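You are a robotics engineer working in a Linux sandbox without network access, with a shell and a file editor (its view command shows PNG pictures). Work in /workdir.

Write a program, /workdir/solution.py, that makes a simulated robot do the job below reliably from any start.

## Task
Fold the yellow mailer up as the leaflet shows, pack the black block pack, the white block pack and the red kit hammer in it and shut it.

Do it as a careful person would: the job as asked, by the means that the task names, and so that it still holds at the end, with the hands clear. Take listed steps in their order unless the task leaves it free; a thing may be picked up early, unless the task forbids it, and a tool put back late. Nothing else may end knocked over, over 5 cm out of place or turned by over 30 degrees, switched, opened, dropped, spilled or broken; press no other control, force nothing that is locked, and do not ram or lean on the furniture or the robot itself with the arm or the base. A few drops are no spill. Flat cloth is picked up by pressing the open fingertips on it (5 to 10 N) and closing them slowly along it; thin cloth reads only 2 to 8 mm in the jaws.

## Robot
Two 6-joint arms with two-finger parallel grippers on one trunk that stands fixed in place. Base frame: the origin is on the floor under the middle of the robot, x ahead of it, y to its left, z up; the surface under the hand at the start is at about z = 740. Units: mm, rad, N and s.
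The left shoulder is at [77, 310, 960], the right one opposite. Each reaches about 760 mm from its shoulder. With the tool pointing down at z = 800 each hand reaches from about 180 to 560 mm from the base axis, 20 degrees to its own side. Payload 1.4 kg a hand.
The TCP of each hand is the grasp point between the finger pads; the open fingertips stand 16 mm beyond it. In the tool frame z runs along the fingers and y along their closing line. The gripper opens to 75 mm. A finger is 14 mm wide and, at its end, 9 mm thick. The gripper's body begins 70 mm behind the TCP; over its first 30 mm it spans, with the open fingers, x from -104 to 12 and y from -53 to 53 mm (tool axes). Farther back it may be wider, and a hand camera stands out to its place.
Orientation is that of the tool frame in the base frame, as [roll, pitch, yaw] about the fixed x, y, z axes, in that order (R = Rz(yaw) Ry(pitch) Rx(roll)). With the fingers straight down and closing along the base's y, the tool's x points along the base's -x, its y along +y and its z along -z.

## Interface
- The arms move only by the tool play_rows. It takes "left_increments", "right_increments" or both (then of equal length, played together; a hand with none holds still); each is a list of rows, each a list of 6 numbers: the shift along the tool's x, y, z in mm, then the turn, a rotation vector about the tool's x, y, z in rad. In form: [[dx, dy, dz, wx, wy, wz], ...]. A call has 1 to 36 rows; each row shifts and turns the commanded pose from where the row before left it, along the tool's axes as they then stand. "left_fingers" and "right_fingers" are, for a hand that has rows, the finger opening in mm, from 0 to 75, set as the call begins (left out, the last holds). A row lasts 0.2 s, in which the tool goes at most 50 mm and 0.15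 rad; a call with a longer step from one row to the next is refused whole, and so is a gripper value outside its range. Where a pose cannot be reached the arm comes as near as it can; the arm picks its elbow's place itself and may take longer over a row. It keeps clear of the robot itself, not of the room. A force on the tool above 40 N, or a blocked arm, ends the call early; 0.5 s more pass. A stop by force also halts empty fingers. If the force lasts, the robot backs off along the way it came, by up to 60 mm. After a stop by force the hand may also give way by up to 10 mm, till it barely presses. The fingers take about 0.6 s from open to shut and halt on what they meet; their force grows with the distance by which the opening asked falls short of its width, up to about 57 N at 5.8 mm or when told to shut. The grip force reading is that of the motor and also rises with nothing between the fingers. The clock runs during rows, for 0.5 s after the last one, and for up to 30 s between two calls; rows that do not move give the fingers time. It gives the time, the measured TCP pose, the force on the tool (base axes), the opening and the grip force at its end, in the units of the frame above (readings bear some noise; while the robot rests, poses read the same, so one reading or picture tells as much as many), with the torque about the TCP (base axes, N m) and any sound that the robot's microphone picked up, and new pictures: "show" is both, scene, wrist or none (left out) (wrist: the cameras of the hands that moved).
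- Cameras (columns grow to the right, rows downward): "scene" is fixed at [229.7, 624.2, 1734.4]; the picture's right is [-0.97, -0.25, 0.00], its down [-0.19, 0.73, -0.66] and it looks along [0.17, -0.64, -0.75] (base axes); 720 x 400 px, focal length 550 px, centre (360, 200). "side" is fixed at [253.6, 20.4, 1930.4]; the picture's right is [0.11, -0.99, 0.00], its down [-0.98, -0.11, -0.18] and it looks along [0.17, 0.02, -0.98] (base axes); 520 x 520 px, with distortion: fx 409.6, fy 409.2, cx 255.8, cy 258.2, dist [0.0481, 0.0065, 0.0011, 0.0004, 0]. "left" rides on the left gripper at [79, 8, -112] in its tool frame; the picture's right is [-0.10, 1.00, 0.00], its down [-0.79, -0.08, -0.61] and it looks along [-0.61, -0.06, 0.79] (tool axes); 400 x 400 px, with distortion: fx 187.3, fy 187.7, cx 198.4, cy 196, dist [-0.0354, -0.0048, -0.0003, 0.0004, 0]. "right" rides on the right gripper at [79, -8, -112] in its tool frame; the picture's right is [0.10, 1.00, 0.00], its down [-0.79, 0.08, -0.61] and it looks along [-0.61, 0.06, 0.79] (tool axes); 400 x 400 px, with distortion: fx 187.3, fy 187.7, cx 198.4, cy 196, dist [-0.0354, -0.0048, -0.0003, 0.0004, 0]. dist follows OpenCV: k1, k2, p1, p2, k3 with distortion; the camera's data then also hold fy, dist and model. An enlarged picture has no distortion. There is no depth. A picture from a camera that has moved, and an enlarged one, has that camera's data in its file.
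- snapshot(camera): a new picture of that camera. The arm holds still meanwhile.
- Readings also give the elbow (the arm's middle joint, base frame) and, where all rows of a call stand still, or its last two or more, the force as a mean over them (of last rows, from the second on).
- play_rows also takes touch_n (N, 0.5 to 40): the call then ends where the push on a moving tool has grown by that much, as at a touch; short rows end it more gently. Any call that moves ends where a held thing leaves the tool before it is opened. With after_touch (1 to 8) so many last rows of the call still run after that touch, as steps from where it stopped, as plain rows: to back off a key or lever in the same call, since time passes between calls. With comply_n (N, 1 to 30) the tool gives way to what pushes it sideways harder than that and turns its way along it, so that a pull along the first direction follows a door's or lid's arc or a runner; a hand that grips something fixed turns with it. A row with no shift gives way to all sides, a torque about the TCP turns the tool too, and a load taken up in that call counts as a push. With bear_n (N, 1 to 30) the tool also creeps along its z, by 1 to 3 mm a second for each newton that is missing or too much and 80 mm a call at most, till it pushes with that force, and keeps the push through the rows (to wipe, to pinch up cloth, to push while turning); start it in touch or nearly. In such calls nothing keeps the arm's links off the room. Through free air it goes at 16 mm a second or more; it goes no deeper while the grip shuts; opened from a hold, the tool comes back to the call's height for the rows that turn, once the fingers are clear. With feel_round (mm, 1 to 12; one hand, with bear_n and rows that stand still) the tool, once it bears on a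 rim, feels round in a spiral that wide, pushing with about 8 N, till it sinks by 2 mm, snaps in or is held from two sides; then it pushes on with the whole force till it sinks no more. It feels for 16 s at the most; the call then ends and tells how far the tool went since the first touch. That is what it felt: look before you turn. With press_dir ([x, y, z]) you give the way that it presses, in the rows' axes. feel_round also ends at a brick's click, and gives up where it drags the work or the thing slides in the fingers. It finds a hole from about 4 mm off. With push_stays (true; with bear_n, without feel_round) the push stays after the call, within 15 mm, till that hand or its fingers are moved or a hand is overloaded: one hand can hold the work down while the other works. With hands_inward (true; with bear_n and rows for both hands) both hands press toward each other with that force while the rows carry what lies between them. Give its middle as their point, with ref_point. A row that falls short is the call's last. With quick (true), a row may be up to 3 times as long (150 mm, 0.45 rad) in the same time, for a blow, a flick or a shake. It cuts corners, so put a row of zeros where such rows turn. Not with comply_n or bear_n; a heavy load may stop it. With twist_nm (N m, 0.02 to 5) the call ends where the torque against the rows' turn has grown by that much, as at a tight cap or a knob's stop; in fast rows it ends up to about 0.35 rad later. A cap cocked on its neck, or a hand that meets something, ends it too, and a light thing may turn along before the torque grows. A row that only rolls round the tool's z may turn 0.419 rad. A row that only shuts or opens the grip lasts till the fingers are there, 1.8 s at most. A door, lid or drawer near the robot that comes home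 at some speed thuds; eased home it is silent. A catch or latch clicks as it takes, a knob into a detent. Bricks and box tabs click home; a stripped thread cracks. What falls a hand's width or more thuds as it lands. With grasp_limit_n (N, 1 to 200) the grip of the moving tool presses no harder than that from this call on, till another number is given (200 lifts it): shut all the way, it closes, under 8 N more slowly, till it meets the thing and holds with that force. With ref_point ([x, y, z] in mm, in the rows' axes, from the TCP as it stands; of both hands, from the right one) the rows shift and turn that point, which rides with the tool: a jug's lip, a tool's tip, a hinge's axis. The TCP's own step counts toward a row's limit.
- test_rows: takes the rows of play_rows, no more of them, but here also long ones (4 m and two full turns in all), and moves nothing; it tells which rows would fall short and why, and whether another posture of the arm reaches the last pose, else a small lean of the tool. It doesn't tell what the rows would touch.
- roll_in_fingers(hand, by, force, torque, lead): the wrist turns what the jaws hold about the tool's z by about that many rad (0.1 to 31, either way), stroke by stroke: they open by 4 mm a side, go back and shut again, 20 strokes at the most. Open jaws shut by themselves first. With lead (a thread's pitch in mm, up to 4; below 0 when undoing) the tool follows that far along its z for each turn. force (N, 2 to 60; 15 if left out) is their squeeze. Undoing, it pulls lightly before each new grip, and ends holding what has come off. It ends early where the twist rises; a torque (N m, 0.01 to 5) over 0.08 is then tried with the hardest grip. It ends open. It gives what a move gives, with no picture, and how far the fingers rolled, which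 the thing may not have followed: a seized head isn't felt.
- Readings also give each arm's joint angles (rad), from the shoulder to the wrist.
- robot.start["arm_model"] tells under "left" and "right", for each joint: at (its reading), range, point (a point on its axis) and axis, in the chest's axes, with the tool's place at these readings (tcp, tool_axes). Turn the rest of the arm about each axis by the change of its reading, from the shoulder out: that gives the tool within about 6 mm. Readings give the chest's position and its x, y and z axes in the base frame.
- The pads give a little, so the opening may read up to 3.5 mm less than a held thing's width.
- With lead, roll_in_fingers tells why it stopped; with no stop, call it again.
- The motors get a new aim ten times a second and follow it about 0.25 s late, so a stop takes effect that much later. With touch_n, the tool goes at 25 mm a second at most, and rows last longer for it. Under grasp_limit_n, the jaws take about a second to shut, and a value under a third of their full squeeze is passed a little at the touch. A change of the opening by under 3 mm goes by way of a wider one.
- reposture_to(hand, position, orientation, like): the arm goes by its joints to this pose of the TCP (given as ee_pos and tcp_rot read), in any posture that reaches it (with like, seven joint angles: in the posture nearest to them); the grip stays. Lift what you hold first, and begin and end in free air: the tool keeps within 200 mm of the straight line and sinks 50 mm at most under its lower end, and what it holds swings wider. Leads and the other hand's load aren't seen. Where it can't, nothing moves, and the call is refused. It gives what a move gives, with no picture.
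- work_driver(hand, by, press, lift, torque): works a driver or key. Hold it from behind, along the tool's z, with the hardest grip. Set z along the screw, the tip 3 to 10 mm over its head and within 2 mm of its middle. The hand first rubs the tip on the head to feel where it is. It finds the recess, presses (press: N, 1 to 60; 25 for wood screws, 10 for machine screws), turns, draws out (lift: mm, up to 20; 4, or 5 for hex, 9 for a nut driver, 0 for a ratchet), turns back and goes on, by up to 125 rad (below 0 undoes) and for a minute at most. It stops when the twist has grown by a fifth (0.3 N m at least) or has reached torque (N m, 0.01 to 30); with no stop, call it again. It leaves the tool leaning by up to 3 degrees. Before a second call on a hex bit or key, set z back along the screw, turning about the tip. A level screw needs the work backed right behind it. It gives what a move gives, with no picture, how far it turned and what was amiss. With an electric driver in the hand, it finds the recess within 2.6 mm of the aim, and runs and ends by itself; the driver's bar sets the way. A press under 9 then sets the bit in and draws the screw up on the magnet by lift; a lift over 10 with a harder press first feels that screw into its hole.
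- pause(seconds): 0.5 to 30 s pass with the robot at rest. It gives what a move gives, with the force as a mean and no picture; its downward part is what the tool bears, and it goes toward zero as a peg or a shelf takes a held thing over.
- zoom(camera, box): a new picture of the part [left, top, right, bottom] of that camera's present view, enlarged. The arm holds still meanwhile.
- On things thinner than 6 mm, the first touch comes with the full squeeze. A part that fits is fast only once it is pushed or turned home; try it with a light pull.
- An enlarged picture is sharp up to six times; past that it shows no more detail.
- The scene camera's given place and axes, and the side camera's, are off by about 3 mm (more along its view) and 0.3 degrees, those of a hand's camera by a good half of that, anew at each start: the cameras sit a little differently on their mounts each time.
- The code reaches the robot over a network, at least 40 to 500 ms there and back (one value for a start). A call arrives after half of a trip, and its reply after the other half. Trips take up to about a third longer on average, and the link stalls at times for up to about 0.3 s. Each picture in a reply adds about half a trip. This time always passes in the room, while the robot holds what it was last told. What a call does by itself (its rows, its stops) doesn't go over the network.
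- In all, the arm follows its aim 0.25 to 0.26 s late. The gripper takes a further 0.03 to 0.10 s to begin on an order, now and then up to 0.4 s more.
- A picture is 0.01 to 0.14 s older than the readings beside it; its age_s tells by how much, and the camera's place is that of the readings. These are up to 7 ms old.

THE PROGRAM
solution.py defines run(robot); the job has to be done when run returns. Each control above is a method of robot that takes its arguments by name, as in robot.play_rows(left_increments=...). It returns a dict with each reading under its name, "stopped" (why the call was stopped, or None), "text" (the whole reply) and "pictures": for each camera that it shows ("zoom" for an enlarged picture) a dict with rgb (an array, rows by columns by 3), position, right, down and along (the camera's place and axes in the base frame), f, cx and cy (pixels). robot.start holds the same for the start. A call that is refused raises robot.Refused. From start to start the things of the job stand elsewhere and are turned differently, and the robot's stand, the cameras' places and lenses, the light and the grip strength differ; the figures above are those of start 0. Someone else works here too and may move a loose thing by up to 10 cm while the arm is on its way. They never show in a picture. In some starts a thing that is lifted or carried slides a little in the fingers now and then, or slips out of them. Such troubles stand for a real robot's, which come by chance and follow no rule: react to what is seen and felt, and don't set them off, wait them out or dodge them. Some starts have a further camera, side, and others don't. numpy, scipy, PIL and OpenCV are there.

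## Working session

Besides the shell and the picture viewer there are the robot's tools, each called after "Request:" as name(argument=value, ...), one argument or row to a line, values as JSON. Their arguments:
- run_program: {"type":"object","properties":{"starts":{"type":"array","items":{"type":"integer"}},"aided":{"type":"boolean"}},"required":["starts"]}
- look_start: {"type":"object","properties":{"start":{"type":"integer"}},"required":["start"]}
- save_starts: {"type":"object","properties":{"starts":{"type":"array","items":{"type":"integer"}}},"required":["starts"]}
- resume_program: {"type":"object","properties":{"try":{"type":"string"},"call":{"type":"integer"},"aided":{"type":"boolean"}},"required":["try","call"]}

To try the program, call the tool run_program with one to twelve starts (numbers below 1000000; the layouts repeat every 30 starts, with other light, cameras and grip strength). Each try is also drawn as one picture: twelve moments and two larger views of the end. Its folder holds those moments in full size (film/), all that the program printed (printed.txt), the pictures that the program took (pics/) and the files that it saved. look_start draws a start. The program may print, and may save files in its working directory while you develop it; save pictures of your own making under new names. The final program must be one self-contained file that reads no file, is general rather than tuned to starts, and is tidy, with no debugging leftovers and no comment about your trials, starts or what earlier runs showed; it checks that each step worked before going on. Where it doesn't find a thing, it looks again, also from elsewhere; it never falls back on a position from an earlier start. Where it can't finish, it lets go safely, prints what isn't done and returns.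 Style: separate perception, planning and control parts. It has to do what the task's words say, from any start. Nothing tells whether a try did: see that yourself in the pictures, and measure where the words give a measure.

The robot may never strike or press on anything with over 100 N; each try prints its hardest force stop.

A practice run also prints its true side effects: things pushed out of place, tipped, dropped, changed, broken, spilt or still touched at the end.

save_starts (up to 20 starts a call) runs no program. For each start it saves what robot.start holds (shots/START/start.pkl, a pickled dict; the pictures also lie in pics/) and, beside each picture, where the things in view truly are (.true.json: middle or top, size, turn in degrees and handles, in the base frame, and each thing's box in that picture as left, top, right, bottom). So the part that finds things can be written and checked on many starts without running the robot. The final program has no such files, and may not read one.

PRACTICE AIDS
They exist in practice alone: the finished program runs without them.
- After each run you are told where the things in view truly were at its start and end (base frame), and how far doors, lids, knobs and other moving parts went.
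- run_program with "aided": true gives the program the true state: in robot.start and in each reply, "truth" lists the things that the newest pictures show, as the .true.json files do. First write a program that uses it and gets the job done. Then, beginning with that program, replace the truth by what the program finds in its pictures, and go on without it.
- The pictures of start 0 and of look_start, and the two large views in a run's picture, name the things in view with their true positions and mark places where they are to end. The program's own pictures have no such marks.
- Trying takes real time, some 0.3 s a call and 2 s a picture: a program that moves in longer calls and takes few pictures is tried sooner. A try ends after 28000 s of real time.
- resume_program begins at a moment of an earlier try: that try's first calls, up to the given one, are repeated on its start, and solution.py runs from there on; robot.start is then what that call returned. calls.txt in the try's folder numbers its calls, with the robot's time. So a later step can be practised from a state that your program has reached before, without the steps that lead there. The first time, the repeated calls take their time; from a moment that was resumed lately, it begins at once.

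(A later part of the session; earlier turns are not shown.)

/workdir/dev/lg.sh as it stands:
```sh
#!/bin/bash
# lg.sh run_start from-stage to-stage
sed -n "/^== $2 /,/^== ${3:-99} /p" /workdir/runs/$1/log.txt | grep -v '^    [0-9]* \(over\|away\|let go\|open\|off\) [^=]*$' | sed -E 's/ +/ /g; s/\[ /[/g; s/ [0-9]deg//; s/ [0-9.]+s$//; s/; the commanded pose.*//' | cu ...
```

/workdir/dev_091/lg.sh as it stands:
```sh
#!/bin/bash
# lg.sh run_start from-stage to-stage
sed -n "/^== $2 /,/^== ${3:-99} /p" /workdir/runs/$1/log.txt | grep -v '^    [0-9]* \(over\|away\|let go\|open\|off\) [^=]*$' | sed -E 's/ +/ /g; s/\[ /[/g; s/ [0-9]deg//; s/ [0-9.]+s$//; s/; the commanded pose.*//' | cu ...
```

```bash
cd /workdir/dev; cat p6_arms.py p7_bench.py p9_run.py x_dev.py
```

```text
# ---------------------------------------------------------------- control

class Trouble(Exception):
    """A step did not go as planned."""


class Slipped(Trouble):
    """The robot stopped because something went out from between the fingers."""


class Arms:
    """Moves the fingertips along true poses in the base frame, allowing for the arms' errors and softness."""

    def __init__(self, robot, errors):
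        self.robot, self.reply, self.errors, self.heard = robot, robot.start, errors, ""
        self.command = {hand: read_tip(self.reply, hand) for hand in HANDS}
        self.load = {hand: NO_LOAD for hand in HANDS}
        self.adrift = set()

    def call(self, control, **arguments):
        try:
            reply = getattr(self.robot, control)(**arguments)
        except self.robot.Refused as refusal:
            raise Trouble(str(refusal)) from refusal
        if "time" in reply:
            self.reply = reply
            self.heard += "".join(line for line in reply["text"].splitlines() if line.startswith("heard"))
        return reply

    def joints(self, hand):
        return read_joints(self.reply, hand)

    def tip(self, hand):
        return self.errors[hand].true_tip(self.joints(hand))

    def width(self, hand):
        return self.reply[hand + "_width"]

    def balls(self, hand):
        return arm_balls(hand, self.joints(hand) + self.errors[hand].zeros, self.width(hand))

    def view(self, camera, picture):
        """A picture that was taken just now, made ready for measuring."""
        arms = np.vstack([arm_balls(hand, self.joints(hand), self.width(hand)) if hand == camera else self.balls(hand)
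                          for hand in HANDS])
        if camera not in HANDS:
            return View(picture, arms)
        view = View(picture, arms, camera, self.joints(camera), read_tip(self.reply, camera))
        view.camera = self.errors[camera].true_camera(view.joints, view.mount)
        return view

    def snapshot(self, camera):
        return self.view(camera, self.call("snapshot", camera=camera)["pictures"][camera])

    def aim(self, hand):
        """The true pose that the hand is told to hold, less the lead that makes its load."""
        joints = solve_joints(hand, self.command[hand])[0]
        bend = np.zeros(6)
        for _ in range(3):
            bend = joint_bends(hand, joints - bend + self.errors[hand].zeros, self.load[hand])
        return self.errors[hand].true_tip(joints - bend)

    def shortfall(self, hand, direction):
        """The further force along a direction that would bring the fingertips level with their aim."""
        return direction @ (self.aim(hand) - self.tip(hand))[:3, 3] / (direction @ compliance(hand, self.joints(hand)) @ direction)

    def follow(self, paths, pace=10, least=1, **options):
        """Play ways, given in the base frame, for one hand or for both in step; raises Trouble where the robot stops."""
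        last, poses = [Way(self.aim(hand), self.load[hand]) for hand in paths], {hand: [] for hand in paths}
        for ways in zip(*paths.values()):
            strides = np.max([(*gap(a.pose, b.pose), np.linalg.norm(b.load[:3] - a.load[:3])) for a, b in zip(last, ways)], 0)
            count = int(np.ceil(max(*strides / (pace, 6.5, 2), 0.1)))
            for hand, a, b in zip(paths, last, ways):
                for share in np.arange(1, count + 1) / count:
                    joints = self.errors[hand].motor_joints(blend(a.pose, b.pose, share), a.load + share * (b.load - a.load))
                    poses[hand].append(forward(hand, joints))
                self.load[hand] = b.load
            last = ways
        self.send({hand: rows + rows[-1:] * (least - len(rows)) for hand, rows in poses.items()}, **options)

    def send(self, poses, **options):
        count = max(map(len, poses.values()))
        for first in range(0, count, 36):
            increments, ends = {}, {}
            for hand, row_poses in poses.items():
                chain = [self.command[hand], *row_poses[first:first + 36]]
                changes = [TIP @ inverse(a) @ b @ inverse(TIP) for a, b in zip(chain, chain[1:])]
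                increments[hand + "_increments"] = [[float(x) for x in (*change[:3, 3], *rotvec(change))] for change in changes]
                ends[hand] = chain[-1]
            reply = self.call("play_rows", **increments, **options)
            self.command.update(ends)
            if "out of reach" in reply["text"]:
                self.adrift.update(poses)
            if reply["stopped"]:
                self.adrift.update(HANDS)
                for hand in HANDS:
                    self.command[hand], self.load[hand] = read_tip(reply, hand), NO_LOAD
                raise (Slipped if "left the tool" in reply["stopped"] else Trouble)(reply["stopped"])

    def realign(self, hand):
        """In free air: where the robot's commanded pose may have parted from the one kept here, make them one again."""
        distance, angle = gap(self.command[hand], read_tip(self.reply, hand))
        if hand in self.adrift or distance > 9 or angle > 3:
            if distance > 25:
                self.command[hand] = read_tip(self.reply, hand)
            pose = self.command[hand] @ inverse(TIP)
            self.call("reposture_to", hand=hand, position=pose[:3, 3].tolist(), like=list(self.reply[hand + "_joint angles"]),
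                      orientation=Rotation.from_matrix(pose[:3, :3]).as_euler("xyz").tolist())
            self.adrift.discard(hand)

    def play(self, place, **steps):
        """Carry out a step, planned in the frame `place`, for one hand or one for each, and check how it ends."""
        options, paths = {}, {}
        for hand, step in steps.items():
            paths[hand] = [Way(place @ way.pose, move_wrench(place, way.load)) for way in step.ways]
            if step.fingers is not None:
                options[hand + "_fingers"] = float(step.fingers)
            if step.grip:
                options["grasp_limit_n"] = step.grip
        timing = min(step.pace for step in steps.values()), max(step.rows for step in steps.values())
        ends = {hand: paths[hand][-1:] if hand in paths else [Way(self.aim(hand), self.load[hand])] for hand in HANDS}
        try:
            self.follow(paths, *timing, **options)
        except Slipped:
            if any(step.holds for step in steps.values()):
                raise
            self.follow(ends, *timing, **options)
        for hand, step in steps.items():
            if step.holds and not step.holds[0] < self.width(hand) < step.holds[1]:
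                raise Trouble(f"the {hand} fingers do not hold what they should")
            if gap(self.aim(hand), self.tip(hand))[0] > step.slack:
                raise Trouble(f"the {hand} hand is held back")
            if step.hold:
                self.call("pause", seconds=step.hold)

    def glide(self, hand, stations, opening=None):
        """Go through free air by the joints, past stations given as true poses."""
        joints, poses = solve_joints(hand, self.command[hand])[0], []
        for station in stations:
            target = self.errors[hand].motor_joints(station, NO_LOAD)
            fine = [forward(hand, q) for q in np.linspace(joints, target, 9)]
            strides = np.array([gap(a, b) for a, b in zip(fine, fine[1:])]).max(0) * 8
            count = int(np.ceil(max(strides[0] / 35, strides[1] / 7.5, 0.1)))
            poses += [forward(hand, q) for q in np.linspace(joints, target, count + 1)[1:]]
            joints = target
        self.load[hand] = NO_LOAD
        self.send({hand: poses}, **({} if opening is None else {hand + "_fingers": float(opening)}))
        self.realign(hand)


# ---------------------------------------------------------------- control: two hands at one mailer

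OTHER = {"left": "right", "right": "left"}
PARK = {"left": frame(rot_y(-10) @ DOWN, (330, 360, 980)), "right": frame(rot_y(-10) @ DOWN, (330, -500, 980))}
TABLE_POINTS = np.array([(x, y) for x in (350, 530) for y in (-260, -80, 100, 280, 420)])


class Bench:
    """Joins what is seen, planned and done: it keeps the picture of the mailer true while the hands work on it."""

    def __init__(self, robot):
        self.sight = Sight()
        self.arms = Arms(robot, self.sight.errors)
        self.first_views = [self.arms.view(*entry) for entry in robot.start["pictures"].items()]
        self.mounts = {view.hand: view.mount for view in self.first_views}
        self.fixed_cameras = [name for name in robot.start["pictures"] if name not in HANDS]
        self.clutter, self.holder, self.worked, self.lying = None, None, set(), {}

    @property
    def place(self):
        return self.sight.place

    @property
    def angles(self):
        return self.sight.angles

    def expect(self, angles):
        """Note the angles that creases should have by now; those that change will be measured with more care."""
        self.worked.update(name for name, angle in angles.items() if abs(angle - self.angles[name]) > 4)
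        self.sight.angles = {**self.angles, **angles}

    def room(self, hand):
        return Room(self.sight.errors[hand], self.place, self.angles, self.clutter, self.arms.balls(OTHER[hand]))

    def go(self, hand, pose, opening=None, cargo=NO_BALLS):
        if gap(self.arms.aim(hand), pose) < (1, 1) and opening is None:
            return
        width = self.arms.width(hand)
        stations = self.room(hand).route(self.arms.aim(hand), pose, width, width if opening is None else opening, cargo)
        if stations is None:
            raise Trouble(f"the {hand} hand finds no free way")
        self.arms.glide(hand, stations, opening)

    def park(self, hand):
        if self.holder == hand:
            self.release(hand)
        self.go(hand, PARK[hand])

    def plan(self, room, make, seeds, strides, enough=8):
        """The steps that `make` gives for the values, near some seeds, that leave room enough."""
        steps = make(*search(lambda *values: room.score(make(*values)), seeds, strides, enough)[0])
        least, what, step = min(room.margins(steps))
        if least < -4:
            raise Trouble(f"the {room.hand} hand has no room for '{step}' because of {what}")
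        return steps

    def play(self, **steps):
        for way in (way for step in steps.values() for way in step.ways if way.angles):
            self.expect(way.angles)
        self.arms.play(self.place, **steps)

    def perform(self, hand, steps, approach=True):
        if approach:
            self.go(hand, self.place @ steps[0].ways[0].pose, steps[0].fingers)
        for step in steps:
            self.play(**{hand: step})

    def attempt(self, hand, make, seeds, strides, enough=8):
        self.perform(hand, self.plan(self.room(hand), make, seeds, strides, enough))

    def steer(self, lead, direction, limits, extra=0.0, **steps):
        """Play steps in short stretches, and let one hand push harder along a direction for as long as it lags."""
        for first in [*range(0, len(steps[lead].ways), 3), -1]:
            parts = {hand: Step(step.name, step.ways[first:][:3]) for hand, step in steps.items()}
            along = direction(parts[lead].ways[-1].angles)
            parts[lead].ways = [Way(way.pose, way.load + wrench(extra * along, way.pose[:3, 3]), way.angles)
                                for way in parts[lead].ways]
            self.play(**parts)
            extra = np.clip(extra + 0.8 * self.arms.shortfall(lead, self.place[:3, :3] @ along), *limits)
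        return extra

    def stance(self, hand):
        """Where a hand is told to be and what it puts on, in the mailer's frame."""
        return Way(inverse(self.place) @ self.arms.aim(hand), move_wrench(inverse(self.place), self.arms.load[hand]))

    def hold(self, hand, to, side=32):
        """Hold the box down by its front wall, with that wall at this angle and the fingers slanted by about `side`."""
        if self.holder != hand:
            self.park(OTHER[hand])
            self.attempt(hand, partial(hold_front_wall, self.angles, hand, to), [(side,)], (2,), 0)
            self.holder, pose = hand, self.stance(hand).pose
            self.play(**{hand: Step("press", [Way(pose, pressing(5, pose[:3, 3]))], holds=ON_CARD)})

    def carry(self, hand, target):
        """Slide the mailer to another place by the panel that a hand holds."""
        stance, grip = self.stance(hand), inverse(self.place) @ self.arms.tip(hand)
        moves = [blend(np.eye(4), inverse(self.place) @ target, share) for share in np.linspace(0, 1, 8)]
        shift = (moves[-1] @ stance.pose - stance.pose)[:3, 3]
        pull = (1.2 - 0.3 * stance.load[2]) * shift / max(np.linalg.norm(shift), 15)
        ways = [Way(move @ stance.pose, move_wrench(move, stance.load)) for move in moves]
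        ways = [Way(way.pose, way.load + wrench(pull, way.pose[:3, 3])) for way in ways[1:]] + ways[-1:]
        try:
            self.play(**{hand: Step("carry", ways, holds=(0.5, 12))})
        finally:
            self.sight.place = on_table(self.arms.tip(hand) @ inverse(grip))

    @contextmanager
    def tilted(self, tilt):
        """While this lasts, the holding hand keeps the box tilted so, and does not press it down."""
        level = self.stance(self.holder)
        self.play(**{self.holder: Step("tip", [Way(level.pose), Way(tilt @ level.pose)], pace=6, holds=ON_CARD)})
        yield
        self.play(**{self.holder: Step("level", [Way(level.pose), level], pace=6, holds=ON_CARD)})

    @property
    def carrying_tilt(self):
        """While the held box has its left flap out, that flap has to pass over what lies beside it."""
        return tipping("left", 9 if self.holder and not self.sight.locked else 0)

    def move_box(self, target):
        if max(gap(self.place, target) / np.array([6, 2])) > 1:
            with self.tilted(self.carrying_tilt):
                self.carry(self.holder, target)

    def release(self, hand, opening=50):
        self.holder = None
        self.perform(hand, let_go(self.stance(hand), opening), approach=False)

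    def lift_off(self, hand):
        pose = self.stance(hand).pose
        self.play(**{hand: Step("off", [Way(shifted(pose, z * UP)) for z in (0, 12, 60)])})

    def withdraw(self):
        """After trouble: stop pushing, let go, and take both hands away from the mailer."""
        self.expect({name: max(self.sight.measured[name], set_angle(self.angles[name])) for name in self.worked})
        for hand in sorted(HANDS, key=lambda hand: hand == self.holder):
            if self.room(hand).clearance(solve_joints(hand, self.arms.aim(hand)[None])[0], self.arms.width(hand)) < 12:
                with suppress(Trouble):
                    width = self.arms.width(hand)
                    self.arms.follow({hand: [Way(self.arms.tip(hand))]}, least=3,
                                     **{hand + "_fingers": min(75.0, width + 25 * (width > 0.5))})
                    self.arms.follow({hand: [Way(pose) for pose in self.room(hand).way_out(self.arms.aim(hand), self.arms.width(hand))]})
            with suppress(Trouble):
                self.go(hand, PARK[hand])
        self.holder = None

    def picture_from(self, hand, pose):
        self.go(hand, pose, 75)
        return self.arms.snapshot(hand)

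    def view_over(self, point):
        """A picture from the left hand that looks down on a point."""
        pose = overhead_view(self.room("left"), self.mounts["left"], self.arms.aim("left"), np.array(point))
        if pose is None:
            raise Trouble("the left hand cannot look there")
        return self.picture_from("left", pose)

    def spot(self, name):
        """Find an item: where it lay last, or else anywhere on the table."""
        item, last = ITEMS[name], self.lying[name][:2, 3]
        for middle in [last, *sorted(TABLE_POINTS, key=lambda point: np.linalg.norm(point - last))]:
            with suppress(Trouble):
                pose, fit = item.find(self.view_over((*middle, BOARD)), BOARD, middle, 130)
                if fit > 0.7 * item.sure and np.linalg.norm(pose[:2, 3] - middle) > 40:
                    pose, fit = item.find(self.view_over(pose[:3, 3]), BOARD, pose[:2, 3], 40)
                if fit > item.sure:
                    self.lying[name] = pose
                    return pose
        raise Trouble(f"the {name} is not to be found")

    def look(self, hand, count=2):
        """Measure the mailer's place and creases with a hand's camera; look for it farther off if it is not where expected."""
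        for shift in (0, 60, 150):
            if shift:
                views = views + [self.arms.snapshot(camera) for camera in self.fixed_cameras]
                self.sight.place = locate(views, self.place, self.angles, shift, shift / 3)
            expected = self.sight.loosened(self.worked)
            poses = telling_views(self.room(hand), self.mounts[hand], self.arms.aim(hand), expected.mailer_variance(), count)
            views = [self.picture_from(hand, pose) for pose in poses]
            if views and self.sight.measure(views, self.worked):
                self.worked = set()
                return
        raise Trouble("the mailer cannot be made out")


def run(robot):
    job = Job(robot)
    stages = job.stages()
    try:
        for name, stage in list(stages.items()):
            stage()
            del stages[name]
    except (Trouble, Unfinished) as reason:
        print(f"Stopped: {reason}. Not done: {', '.join(stages)}.")
    job.withdraw()


# ---------------------------------------------------------------- dev harness
import pickle,sys,os,time,traceback
np.set_printoptions(precision=1,suppress=True,linewidth=200)
LIMIT=1900
LOG=open('log.txt','w')
def log(*a): print(*a,file=LOG,flush=True)
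def brief(o,n=2): return ' | '.join('%d %s@%s'%x for x in sorted(o)[:n])
def short(n): return ''.join(w[0] for w in n.split()) if ' ' in n else n[0].upper()
def pl(p): return '(%.0f,%.0f,%.1f)'%(p[0,3],p[1,3],heading(p))
class DevArms(Arms):
    n=0
    def call(s,control,**k):
        s.n+=1; r=super().call(control,**k)
        if 'time' in r:
            for l in r['text'].split('\n'):
                if not l.startswith(('stops so far','time:','left_','right_','chest ','left joints allow','right joints allow')): log('   TEXT',s.n,l[:170])
        if control=='reposture_to': log('   REALIGN',s.n,k['hand'])
        for t in r.get('truth',()):
            if 'centre' in t and 'mailer' not in t['name']:
                old=vars(s).setdefault('where',{}).setdefault(t['name'],t['centre'])
                if np.linalg.norm(np.subtract(old,t['centre']))>8 and list(x['name'] for x in r['truth']).count(t['name'])==1 and (t['name'] not in ITEMS or s.width('left')>70): log('   MOVED',s.n,t['name'],old,t['centre']); s.where[t['name']]=t['centre']
        if r.get('time',0)>LIMIT: 1/0
        if 'truth' in r: s.truth={t['name']:t for t in r['truth']}; s.seen.update(s.truth)
        return r
    def view(s,camera,picture):
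        v=super().view(camera,picture)
        v.raw=(picture,np.vstack([arm_balls(h,s.joints(h),s.width(h)) if h==camera else s.balls(h) for h in HANDS]),v.hand,v.joints,read_tip(s.reply,camera) if v.hand else np.eye(4))
        return v
def _find(s,view,ground,middle,reach,f=Item.find):
    pose,fit=f(s,view,ground,middle,reach); n=[k for k,v in ITEMS.items() if v is s][0]; t=DevArms.me.seen.get(n); e=''
    if t: e='true (%.0f,%.0f,%.0f,%.0f)'%(*t['centre'],t['yaw'])
    log('  find',n[:5],pl(pose),'z%.0f fit %.2f'%(ground,fit),e); pickle.dump((view.raw,view.camera,n,ground,middle,reach,t),open(f'find{DevArms.me.n}{n[0]}.pkl','wb')); return pose,fit
Item.find=_find
BaseArms=Arms; Arms=DevArms
def true_state(T):
    out={}
    for n in CREASES:
        for k,t in T.items():
            if 'now' in t and k.endswith('mailer '+{'front':'front wall','back':'back wall','tuck':'tuck flap'}.get(n,n.replace('outer','outer wall').replace('top','wall top').replace('inner','inner wall').replace('wing','lid wing'))): out[n]=t['now']
    m=T.get('yellow mailer'); M=table_place(*m['centre'][:2],m['yaw']+90) if m else None
    if 'lid' not in out and M is not None and 'back' in out:
        for k,t in T.items():
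            if 'lid wing' in k:
                a=M[:3,:3].T@t['axis']; g=np.degrees(np.arctan2(a[2],a[0]))-out['back']; out['lid']=(g+60)%180-60
    return M,out
def plain(S): return {k:v for k,v in vars(S).items() if k not in('measure','errors')}|{'angles':dict(S.angles),'ev':{h:S.errors[h].values for h in HANDS}}
def unplain(S,d): vars(S).update(d); S.errors.update({h:ArmErrors(h,v) for h,v in d['ev'].items()}); return S
class Dev(Job):
    fix=False; verbose=1
    def __init__(s,robot):
        DevArms.seen={}; super().__init__(robot); DevArms.me=s.arms; s.gauge=None; s.looks=0; s.t0=time.process_time(); s.stage=0
        m=s.sight.measure
    def save(s,name):
        a={k:v for k,v in vars(s.arms).items() if k not in('robot','errors')}; a['reply']=dict(a['reply'],pictures={})
        pickle.dump(({k:v for k,v in vars(s).items() if k not in('arms','first_views','survey_views','sight','clutter')},plain(s.sight),s.clutter and vars(s.clutter),a),open(f's{s.arms.n}.pkl','wb'))
    def load(s,path):
        j,si,c,a=pickle.load(open('/workdir/runs/'+path+'.pkl','rb')); vars(s).update(j); unplain(s.sight,si)
        s.clutter=Clutter.__new__(Clutter); vars(s.clutter).update(c); vars(s.arms).update(a); s.t0=time.process_time()
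    def plan(s,room,make,seeds,strides,enough=8):
        t=time.process_time(); v,b=search(lambda *v:room.score(make(*v)),seeds,strides,enough); m=room.margins(make(*v))
        if min(m)[0]<4 or s.verbose>1: log('  plan',room.hand[0],np.round(v),brief(m),'%.1fs'%(time.process_time()-t))
        return super().plan(room,make,[v],np.multiply(strides,0),enough)
    def best_place(s,seeds,work,carrier=None,strides=(16,16,4)):
        t=time.process_time(); p=super().best_place(seeds,work,carrier,strides); r=s.rooms_at(p,work,carrier)
        log('  place',pl(p),'slide %.0f'%r[-1],brief([m for h,a,st in work for m in s.room(h).changed(place=p,arm=NO_BALLS,angles=a).margins(st)]) if min(r[:-1])<4 else '','%.1fs'%(time.process_time()-t)); return p
    def play(s,**steps):
        try: super().play(**steps)
        finally:
            for h,st in steps.items():
                t=inverse(s.place)@s.arms.tip(h); g=inverse(s.place)@s.arms.aim(h); e=t[:3,3]-g[:3,3]
                if s.verbose>1 or np.linalg.norm(e)>12: log('   ',s.arms.n,st.name,h[0],np.round(t[:3,3]).astype(int),'err',np.round(e).astype(int),'%.0fdeg'%gap(t,g)[1],'w',s.arms.width(h),s.changes())
    def changes(s):
        M,A=true_state(getattr(s.arms,'truth',{})); old=vars(s).setdefault('told',{}); new={n:a for n,a in A.items() if abs(a-old.get(n,0))>2}; old.update(new)
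        txt=' '.join('%s=%.0f'%(short(n),a) for n,a in new.items())
        if M is not None and s.gauge is not None:
            d=inverse(s.place)@s.gauge@M
            if gap(d,old.get('M',np.eye(4)))>(3,0) or gap(d,old.get('M',np.eye(4)))[1]>1.5: txt+=' M%s'%pl(d); old['M']=d
        return txt
    def compare(s):
        M,A=true_state(s.arms.seen); txt=''
        if M is not None:
            if s.gauge is None: s.gauge=s.place@inverse(M); log('  gauge',(s.place-M)[:3,3],'%.1f'%heading(s.gauge))
            M=on_table(s.gauge@M); d=inverse(M)@s.place; txt='d%s'%pl(d)
            if s.fix and (np.linalg.norm(d[:2,3])>22 or abs(heading(d))>5): s.sight.place=M; txt+=' FIXED'
        for n in CREASES:
            a=s.angles[n]; new=abs(a-s.shown.get(n,0))>3 if hasattr(s,'shown') else False; off=n in A and abs(a-A[n])>3
            if new or off: txt+=' %s=%.0f'%(short(n),a)+('[%.0f]'%A[n] if n in A else '')
            if n in A and s.fix and abs(a-A[n])>12 and n.split()[-1] not in('top','inner'): s.sight.angles[n]=A[n]; txt+='!'
        s.shown=dict(s.angles); return txt,M,A
    def look(s,hand,count=2):
        got=[]; sight=s.sight
        def measure(views,worked):
            pre=plain(sight); t=time.process_time(); ok=Sight.measure(sight,views,worked); got.append((pre,[v.raw for v in views],set(worked),time.process_time()-t)); return ok
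        sight.measure=measure; s.arms.seen={}
        try: super().look(hand,count)
        finally:
            del sight.measure; txt,M,A=s.compare()
            if got: pickle.dump((got,M,A),open(f'look{s.arms.n}.pkl','wb')); log(s.arms.n,'t%d'%s.arms.reply['time'],'look',hand[0],pl(s.place),'%.2f'%getattr(sight,'share',0),'x%d'%len(got) if len(got)>1 else '',txt)
            s.save('s')
    def survey(s):
        super().survey(); log(s.arms.n,'survey',pl(s.place),'back',s.clutter.back,s.compare()[0]); log('  items',[(pl(p),[t['centre'][:2] for k,t in s.arms.seen.items() if k==n]) for n,p in s.lying.items()])
    def recover(s,trouble,hand):
        log(s.arms.n,'TROUBLE',trouble); s.zoom(); super().recover(trouble,hand)
    def zoom(s,cams=('scene','side'),p=(0,0,50),size=420):
        for v,cam in zip([v for v in s.first_views if not v.hand],s.fixed_cameras):
            if cam in cams:
                q=apply(s.place,p); uv=v.pixels(q); r=size/2*v.picture['f']/np.linalg.norm(q-v.camera[:3,3]); H,W=v.card.shape; rx=r*W/H
                with suppress(Exception): s.arms.call('zoom',camera=cam,box=[int(max(0,uv[0]-rx)),int(max(0,uv[1]-r)),int(min(W,uv[0]+rx)),int(min(H,uv[1]+r))])
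    def work(s,first=None,last=99):
        for i,(name,stage) in enumerate(s.stages().items()):
            if (s.stage if first is None else first)<=i<=last:
                s.stage=i; s.save('s'); log('==',i,name,'call',s.arms.n,'t%d'%s.arms.reply['time'],'cpu%d'%(time.process_time()-s.t0))
                try: stage()
                except Exception as e:
                    log('FAILED',repr(e),'' if isinstance(e,(Unfinished,ZeroDivisionError)) else traceback.format_exc()[-700:]); s.zoom(); return
        s.stage=last+1; s.save('s'); log('== end call',s.arms.n,'t%d'%s.arms.reply['time'],'cpu%d'%(time.process_time()-s.t0))
```

```bash
cd /workdir/dev; ./lg.sh 094_start60 1 12 170 | head -130
```

```text
== 1 bringing the blank into reach call 64 t119 cpu15
 place (335,-255,-8.4) slide 33
 plan r [0] 8 floor@drag | 8 floor@off
 67 press r [-1 -1 1] err [-1 -1 -2] w 0.1 
 68 drag r [-51 -59 1] err [3 -2 -2] w 0.1 M(-34,-33,2.0)
73 t141 look r (345,-245,-6.0) 0.91 d(2,1,0.4)
 plan r [-15] 6 back@open | 7 back@span
 MOVED 74 black two-by-four brick [425.0, 395.0, 746.0] [323.0, 362.0, 746.0]
 76 press r [101 137 1] err [0 -2 -1] w 65.1 
 77 close r [102 141 1] err [0 2 -1] w 48.2 
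 78 span r [95 109 8] err [-6 -10 -29] w 0.1 M(-6,-5,0.6)
84 t171 look r (338,-255,-6.0) 0.93 d(1,-0,0.3)
 plan r [-16.] 6 back@open | 7 back@span
 87 press r [102 138 2] err [1 -1 1] w 65.7 
 88 close r [103 144 2] err [2 4 1] w 0.0 
88 TROUBLE the fingers have missed the edge of the left back ear
99 t206 look r (338,-258,-6.0) 0.94 d(-0,-1,0.3)
 plan r [-18.] 6 back@open | 7 back@span
 102 press r [101 139 1] err [-1 0 0] w 64.5 
 103 close r [102 143 1] err [1 4 0] w 47.0 M(0,0,-0.3)
 104 span r [94 109 7] err [-8 -10 -30] w 0.1 M(-8,-6,0.7)
110 t236 look r (330,-270,-6.0) 0.92 d(2,0,0.4)
 plan r [-18.] 6 back@open | 7 back@span
 113 press r [100 139 1] err [-2 -1 -1] w 65.8 
 114 close r [101 146 2] err [0 7 1] w 46.6 
 115 span r [92 110 7] err [-9 -10 -30] w 0.0 M(-11,-6,0.6)
121 t268 look r (320,-285,-5.8) 0.84 d(1,-1,-0.5) F=18[0] lfe=-3[0] rfe=-4[0]
 plan r [-21.] 6 back@open | 6 table@close
 124 press r [101 140 2] err [-1 1 1] w 65.5 
 125 close r [102 144 2] err [1 4 1] w 0.1 M(-1,8,0.5)
125 TROUBLE the fingers have missed the edge of the left back ear
136 t306 look r (318,-289,-5.7) 0.93 d(-0,-2,-0.3) F=3[0]
 plan r [-21.] 6 back@open | 7 back@press
 139 press r [102 140 3] err [0 1 1] w 63.8 
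 140 close r [102 144 2] err [1 5 1] w 0.0 
140 TROUBLE the fingers have missed the edge of the left back ear
151 t340 look r (318,-291,-5.8) 0.95 d(0,-1,0.6)
FAILED Unfinished('6 tries fell short') 
```

```bash
cd /workdir/runs; for d in 094_*; do echo "# $d"; sed -n '/^== 1 /,/^== 3 /p' $d/log.txt | grep -E ' (press|close|span|open) r |TROUBLE|look|^== 2' | sed -E 's/ +/ /g; s/\[ /[/g; s/ [0-9]deg//' | awk '/press r/{p=$0;getline c; if(c~/close r/){print p; print c; getline s; print s; if (s~/span/){getline o; getline l; print l}} else print "(other)"} /^== 2/{print "== 2"}' | grep -v other | cut -c1-125 | head -24; done | head -150
```

```text
# 094_start60
 76 press r [101 137 1] err [0 -2 -1] w 65.1 
 77 close r [102 141 1] err [0 2 -1] w 48.2 
 78 span r [95 109 8] err [-6 -10 -29] w 0.1 M(-6,-5,0.6)
84 t171 look r (338,-255,-6.0) 0.93 d(1,-0,0.3)
 87 press r [102 138 2] err [1 -1 1] w 65.7 
 88 close r [103 144 2] err [2 4 1] w 0.0 
88 TROUBLE the fingers have missed the edge of the left back ear
 102 press r [101 139 1] err [-1 0 0] w 64.5 
 103 close r [102 143 1] err [1 4 0] w 47.0 M(0,0,-0.3)
 104 span r [94 109 7] err [-8 -10 -30] w 0.1 M(-8,-6,0.7)
110 t236 look r (330,-270,-6.0) 0.92 d(2,0,0.4)
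 113 press r [100 139 1] err [-2 -1 -1] w 65.8 
 114 close r [101 146 2] err [0 7 1] w 46.6 
 115 span r [92 110 7] err [-9 -10 -30] w 0.0 M(-11,-6,0.6)
121 t268 look r (320,-285,-5.8) 0.84 d(1,-1,-0.5) F=18[0] lfe=-3[0] rfe=-4[0]
 124 press r [101 140 2] err [-1 1 1] w 65.5 
 125 close r [102 144 2] err [1 4 1] w 0.1 M(-1,8,0.5)
125 TROUBLE the fingers have missed the edge of the left back ear
 139 press r [102 140 3] err [0 1 1] w 63.8 
 140 close r [102 144 2] err [1 5 1] w 0.0 
140 TROUBLE the fingers have missed the edge of the left back ear
# 094_start61
 67 press r [100 138 2] err [-1 -1 0] w 64.8 
 68 close r [100 139 2] err [-1 0 0] w 56.2 
 69 span r [100 121 35] err [-1 1 -2] w 45.7 lbe=62
75 t171 look r (371,-230,-2.8) 0.88 d(0,2,0.2) lbe=29[28]
== 2
 94 press r [-108 -45 0] err [-3 0 -1] w 73.8 
 95 close r [-107 -45 0] err [-2 0 -1] w 58.8 
 97 span r [-83 -47 6] err [11 -2 -25] w 0.0 M(-5,-1,-0.5)
103 t273 look r (403,-238,31.4) 0.85 d(0,-1,0.4) lfe=36[0]
 106 press r [-109 -49 1] err [-5 1 -1] w 74.7 
 107 close r [-110 -48 0] err [-5 2 -1] w 61.0 
 109 span r [-98 -48 27] err [-4 2 -4] w 60.1 F=42
115 t313 look r (404,-238,31.4) 0.83 d(0,-1,-0.6) F=18[19] lfe=6[0]
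# 094_start63
 67 press r [101 139 -1] err [0 0 -2] w 64.9 
 68 close r [101 138 -1] err [0 -2 -3] w 59.8 
 69 span r [101 119 31] err [0 -1 -6] w 48.0 lbe=62
75 t155 look r (322,-206,-4.9) 0.94 d(-0,0,-0.3) lbe=28[27]
== 2
 108 press r [-106 -64 -1] err [-1 1 -2] w 74.0 
 109 close r [-106 -65 -1] err [-2 0 -2] w 63.9 
 111 span r [-95 -64 25] err [-1 1 -6] w 61.8 F=42
117 t303 look r (403,-259,26.7) 0.86 d(2,-0,-0.7) F=18[19]
# 094_start64
 67 press r [101 140 1] err [-1 1 -1] w 65.1 
 68 close r [100 142 0] err [-1 3 -1] w 50.5 
 69 span r [100 120 32] err [-1 1 -5] w 50.4 lbe=61
75 t144 look r (426,-262,21.5) 0.89 d(1,-1,-0.1) lbe=28[27]
== 2
 94 press r [-106 -66 1] err [-2 -1 0] w 74.1 
 95 close r [-107 -66 1] err [-3 -1 0] w 61.1 
 97 span r [-96 -65 27] err [-2 0 -4] w 61.1 F=41
103 t232 look r (408,-249,28.0) 0.86 d(1,-1,-0.5) F=17[19]
# 094_start65
 76 press r [102 139 2] err [0 0 1] w 65.1 
 77 close r [102 142 2] err [1 3 1] w 49.4 
 78 span r [102 120 33] err [1 0 -4] w 47.7 lbe=62
84 t176 look r (376,-263,-22.5) 0.93 d(-1,-1,-0.1) lbe=28[28]
== 2
 143 press r [-107 -59 2] err [-2 1 0] w 74.4 
 144 close r [-108 -60 2] err [-3 0 0] w 62.8 
 146 span r [-96 -59 28] err [-2 1 -3] w 61.6 F=41
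152 t429 look r (397,-251,32.1) 0.86 d(-0,0,-0.5) F=18[19]
# 094_start66
 76 press r [100 139 2] err [-2 0 0] w 64.9 
 77 close r [99 139 1] err [-2 0 -1] w 54.3 
 78 span r [99 120 32] err [-3 0 -5] w 48.8 lbe=62
84 t205 look r (374,-241,-1.6) 0.94 d(-1,-1,0.4) lbe=28[28]
== 2
 103 press r [-107 -64 1] err [-2 1 0] w 74.3 
 104 close r [-109 -64 1] err [-4 1 0] w 60.6 
 106 span r [-97 -63 28] err [-2 2 -4] w 59.5 F=41
112 t306 look r (399,-259,24.9) 0.89 d(1,-1,-0.2) F=18[20]
# 094_start67
 67 press r [102 139 1] err [0 0 -1] w 64.9 
 68 close r [101 140 0] err [0 1 -1] w 52.4 
 69 span r [101 120 31] err [0 0 -6] w 50.6 lbe=62
75 t151 look r (403,-242,18.5) 0.91 d(-0,-0,-0.1) lbe=28[28]
== 2
 94 press r [-105 -26 1] err [0 -1 0] w 73.5 
 95 close r [-106 -25 1] err [-2 0 -1] w 64.8 
 97 span r [-96 -25 27] err [-2 0 -4] w 60.7 F=42
103 t243 look r (411,-261,27.5) 0.89 d(1,0,-0.1) F=17[19]
# 094_start68
 68 press r [98 140 1] err [-3 1 -1] w 64.8 
 69 close r [99 143 0] err [-3 4 -1] w 50.3 
 70 span r [90 108 8] err [-11 -12 -29] w 0.1 lbe=20 M(-5,-0,1.0)
76 t148 look r (312,-221,9.2) 0.93 d(-1,0,0.6) lbe=20[19]
== 2
 110 press r [-111 -52 -1] err [-6 3 -2] w 73.8 
 111 close r [-113 -52 0] err [-9 3 -1] w 52.4 
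 113 span r [-91 -55 7] err [3 0 -24] w 0.9 
119 t291 look r (408,-202,24.6) 0.90 d(0,1,-0.1)
 122 press r [-106 -26 1] err [-2 -1 0] w 74.8 
 123 close r [-115 -24 0] err [-11 1 -1] w 0.1 
123 TROUBLE the fingers have missed the edge of the front
 137 press r [-105 -25 2] err [-1 0 0] w 74.9 
 138 close r [-116 -23 0] err [-11 2 -1] w 0.0 
138 TROUBLE the fingers have missed the edge of the front
 152 press r [-110 -23 0] err [-6 2 -2] w 74.8 
 153 close r [-113 -23 0] err [-9 2 -1] w 55.8 
 155 span r [-92 -25 7] err [3 0 -25] w 0.0 M(-4,-1,0.1)
161 t397 look r (413,-200,25.6) 0.91 d(1,-0,0.0)
 164 press r [-106 -24 1] err [-1 1 0] w 74.5 
 165 close r [-112 -24 2] err [0 0 0] w 55.7 
165 TROUBLE stopped in row 1 (right hand): the force on the tool passed its limit at 40 N (the readings are from after the st
 182 press r [-104 -25 2] err [1 0 1] w 74.3 
 183 close r [-117 -24 0] err [-12 1 -1] w 0.2 
# 094_start71
 67 press r [101 139 2] err [-1 0 1] w 64.7 
 68 close r [102 142 3] err [0 3 1] w 49.3 
 69 span r [102 119 33] err [1 -1 -4] w 47.5 lbe=61
75 t148 look r (402,-300,-8.2) 0.93 d(-1,0,-0.2) lbe=26[25]
== 2
 94 press r [-107 -67 1] err [-2 -2 -1] w 73.8 
 95 close r [-107 -66 0] err [-3 -1 -1] w 64.7 
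 97 span r [-97 -64 27] err [-3 1 -4] w 60.6 F=42
103 t249 look r (405,-263,28.7) 0.90 d(1,0,-0.4) F=18[20]
# 094_start74
 76 press r [100 139 0] err [-1 -1 -1] w 64.6 
 77 close r [101 144 0] err [0 5 -1] w 48.1 
 78 span r [100 116 20] err [-2 -4 -16] w 34.8 lbe=23
84 t186 look r (354,-233,-11.7) 0.92 d(-0,-0,-0.0) lbe=23[22]
== 2
 103 press r [-107 -60 0] err [-2 0 -2] w 74.1 
 104 close r [-108 -60 0] err [-4 0 -1] w 58.4 
 106 span r [-85 -61 7] err [10 -1 -24] w 0.0 M(-4,-1,-1.2)
112 t289 look r (409,-264,26.4) 0.88 d(0,-0,0.1)
 115 press r [-107 -60 0] err [-3 0 -1] w 74.9 
 116 close r [-111 -59 0] err [-7 1 -1] w 58.2 
 118 span r [-88 -60 7] err [6 0 -25] w 0.0 M(-8,0,-1.1)
124 t329 look r (410,-262,26.3) 0.88 d(1,0,0.0)
 127 press r [-107 -61 2] err [-3 -1 1] w 74.9 
 128 close r [-114 -59 1] err [-9 1 0] w 0.0 
128 TROUBLE the fingers have missed the edge of the front
 142 press r [-107 -53 -1] err [-2 2 -2] w 74.9 
 143 close r [-110 -53 0] err [-5 2 -2] w 62.5 
 145 span r [-98 -52 26] err [-4 3 -6] w 61.4 F=41
151 t407 look r (413,-260,26.6) 0.86 d(0,1,0.3) F=18[19]
# 094_start77
 67 press r [100 138 2] err [-1 -1 1] w 65.1 
 68 close r [100 141 2] err [-1 2 0] w 51.3 
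 69 span r [101 119 32] err [0 -1 -5] w 50.5 lbe=61
75 t157 look r (346,-232,10.5) 0.92 d(0,1,-0.0) lbe=28[28]
== 2
 94 press r [-106 -56 1] err [-1 -1 -1] w 74.0 
 95 close r [-105 -56 1] err [-1 -1 -1] w 69.0 
```

```bash
cd /workdir/dev; ./lg.sh 094_start74 2 12 150 | sed -n '34,100p'; grep -h TEXT ../runs/094_start74/log.txt | cut -c1-220 | head -5
```

```text
 175 down r [-120 -29 15] err [-2 1 1] w 36.1 
 176 close r [-124 -27 10] err [-6 3 -4] w 20.7 F=13
 177 squeeze r [-120 -27 27] err [-12 3 -10] w 8.4 F=25 M(5,1,-0.4)
 TEXT 178 stopped in row 3 (right hand): the held thing left the tool
 178 squeeze r [-121 -26 27] err [0 0 0] w 0.0 F=19 M(33,3,2.6)
178 TROUBLE stopped in row 3 (right hand): the held thing left the tool
 REALIGN 182 left
 REALIGN 186 right
192 t497 look l (453,-232,29.9) 0.92 d(-0,1,0.6)
 plan r [25. 22.] 6 front@squeeze | 6 front@squeeze
 196 down r [-120 -24 11] err [-2 1 0] w 36.8 
 197 close r [-123 -24 9] err [-5 1 -3] w 24.6 F=13 M(-3,-0,-0.6)
 198 squeeze r [-122 -21 26] err [-14 4 -10] w 7.6 F=22 M(4,2,-0.6)
 199 squeeze r [-102 -19 40] err [-15 6 -12] w 0.8 F=18 M(10,3,0.4)
 200 swing r [-109 -17 33] err [-15 8 -15] w 0.8 
207 t538 look l (458,-224,30.9) 0.90 d(-1,1,0.6)
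 plan r [25. 22.] 6 front@squeeze | 6 front@squeeze
 211 down r [-120 -23 11] err [-1 2 1] w 38.3 
 212 close r [-121 -23 9] err [-3 2 -1] w 23.3 F=14
 213 squeeze r [-123 -23 26] err [-14 2 -9] w 7.1 F=23
 TEXT 214 stopped in row 4 (right hand): the held thing left the tool
 214 squeeze r [-121 -21 28] err [0 0 0] w 0.0 F=18 M(11,2,1.4)
214 TROUBLE stopped in row 4 (right hand): the held thing left the tool
 REALIGN 218 left
 REALIGN 222 right
228 t582 look l (466,-217,32.4) 0.88 d(-0,1,0.1)
 plan r [25. 23.] 6 front@squeeze | 6 front@squeeze
 232 down r [-120 -24 11] err [-2 1 1] w 37.1 
 233 close r [-123 -23 9] err [-4 2 -2] w 24.1 F=15
 234 squeeze r [-122 -21 26] err [-13 4 -10] w 4.4 F=20 M(8,2,0.9)
 TEXT 235 stopped in row 3 (right hand): the held thing left the tool
 235 squeeze r [-125 -21 24] err [0 0 0] w 0.2 F=16 M(23,5,3.9)
235 TROUBLE stopped in row 3 (right hand): the held thing left the tool
 REALIGN 239 left
 REALIGN 243 right
249 t626 look l (482,-200,36.3) 0.89 d(-1,1,-0.0)
 plan r [25. 23.] 5 front@squeeze | 6 table@down
 253 down r [-121 -23 12] err [-2 2 3] w 39.0 
 254 close r [-120 -25 9] err [-2 0 1] w 21.8 F=13
 255 squeeze r [-120 -21 26] err [-10 4 -8] w 8.8 F=23 M(6,1,0.0)
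 TEXT 256 stopped in row 4 (right hand): the held thing left the tool
 256 squeeze r [-120 -21 27] err [0 0 0] w 0.0 F=19 M(22,4,3.0)
256 TROUBLE stopped in row 4 (right hand): the held thing left the tool
 REALIGN 260 left
 REALIGN 264 right
270 t670 look l (497,-182,39.9) 0.86 d(1,1,0.6) F=18[19]
FAILED Unfinished('6 tries fell short') 
   TEXT 157 stopped in row 6 (right hand): the held thing left the tool; the commanded pose is now the measured one
   TEXT 178 stopped in row 3 (right hand): the held thing left the tool; the commanded pose is now the measured one
   TEXT 214 stopped in row 4 (right hand): the held thing left the tool; the commanded pose is now the measured one
   TEXT 235 stopped in row 3 (right hand): the held thing left the tool; the commanded pose is now the measured one
   TEXT 256 stopped in row 4 (right hand): the held thing left the tool; the commanded pose is now the measured one
```

```bash
cd /workdir/dev; ./lg.sh 094_start65 8 12 150 | head -60
```

```text
== 8 packing the black block pack call 367 t1048 cpu200
 place (380,-140,-18.0) slide 13
 368 tip l [-69 59 48] err [4 2 0] w 2.3 
 369 carry l [-79 45 49] err [4 3 1] w 2.3 M(-15,-18,-2.8)
 370 level l [-69 60 47] err [4 2 -2] w 2.3 M(-0,-0,0.3)
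378 t1075 look l (381,-140,-17.5) 0.85 d(2,-1,-0.1) lt=84[88] li=96[91]
 find black (628,96,88.0) z748 fit 0.85 true (628,91,756,88)
 plan l [42. 180.] 9 reach@over | 11 clutter@down
 MOVED 381 black two-by-four brick [324.0, 312.0, 746.0] [420.0, 279.0, 746.0]
 383 down l [219 316 19] err [2 3 2] w 39.8 
 384 pull l [174 306 14] err [3 6 -2] w 39.8 
 MOVED 386 black block pack [628.0, 91.0, 756.0] [597.0, 92.0, 756.0]
389 t1102 look l (380,-140,-17.5) 0.82 d(0,-1,-0.1) lt=84[88] li=96[91]
 find black (594,92,89.0) z748 fit 0.85 true (597,92,756,89)
 plan l [] -3 a thing@close | -3 a thing@lift
 find black (596,96,89.0) z748 fit 0.72 true (597,92,756,89)
 395 down l [138 289 31] err [3 6 15] w 75.2 
395 TROUBLE the left hand is held back
406 t1142 look l (381,-139,-17.5) 0.85 d(1,-1,-0.1) lt=84[88] li=96[91]
 find black (596,95,89.0) z748 fit 0.84 true (597,92,756,89)
 plan l [] -2 a thing@close | -2 a thing@lift
 find black (596,82,86.0) z748 fit 0.72 true (597,92,756,89)
 412 down l [138 291 32] err [2 5 15] w 75.2 
412 TROUBLE the left hand is held back
423 t1185 look l (380,-140,-17.5) 0.87 d(1,-1,-0.1) lt=84[88] li=96[91]
 find black (595,92,89.0) z748 fit 0.83 true (597,92,756,89)
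 plan l [] -3 a thing@close | -3 a thing@lift
 find black (598,82,87.0) z748 fit 0.70 true (597,92,756,89)
 429 down l [139 290 31] err [3 7 15] w 75.2 
429 TROUBLE the left hand is held back
440 t1225 look l (380,-139,-17.5) 0.84 d(1,-1,-0.1) lt=84[88] li=96[91]
 find black (596,94,88.0) z748 fit 0.82 true (597,92,756,89)
 plan l [] -2 a thing@close | -2 a thing@lift
 find black (596,96,88.0) z748 fit 0.72 true (597,92,756,89)
 446 down l [139 291 33] err [3 7 15] w 75.2 
446 TROUBLE the left hand is held back
457 t1267 look l (381,-139,-17.4) 0.86 d(1,-1,-0.0) lt=84[88] li=96[91]
 find black (594,92,89.0) z748 fit 0.84 true (597,92,756,89)
 plan l [] -3 a thing@close | -3 a thing@lift
 find black (597,81,86.0) z748 fit 0.73 true (597,92,756,89)
 463 down l [137 289 31] err [2 7 15] w 75.2 
463 TROUBLE the left hand is held back
474 t1309 look l (381,-139,-17.5) 0.84 d(2,-1,-0.1) lt=84[88] li=96[91]
FAILED Unfinished('6 tries fell short') 
```

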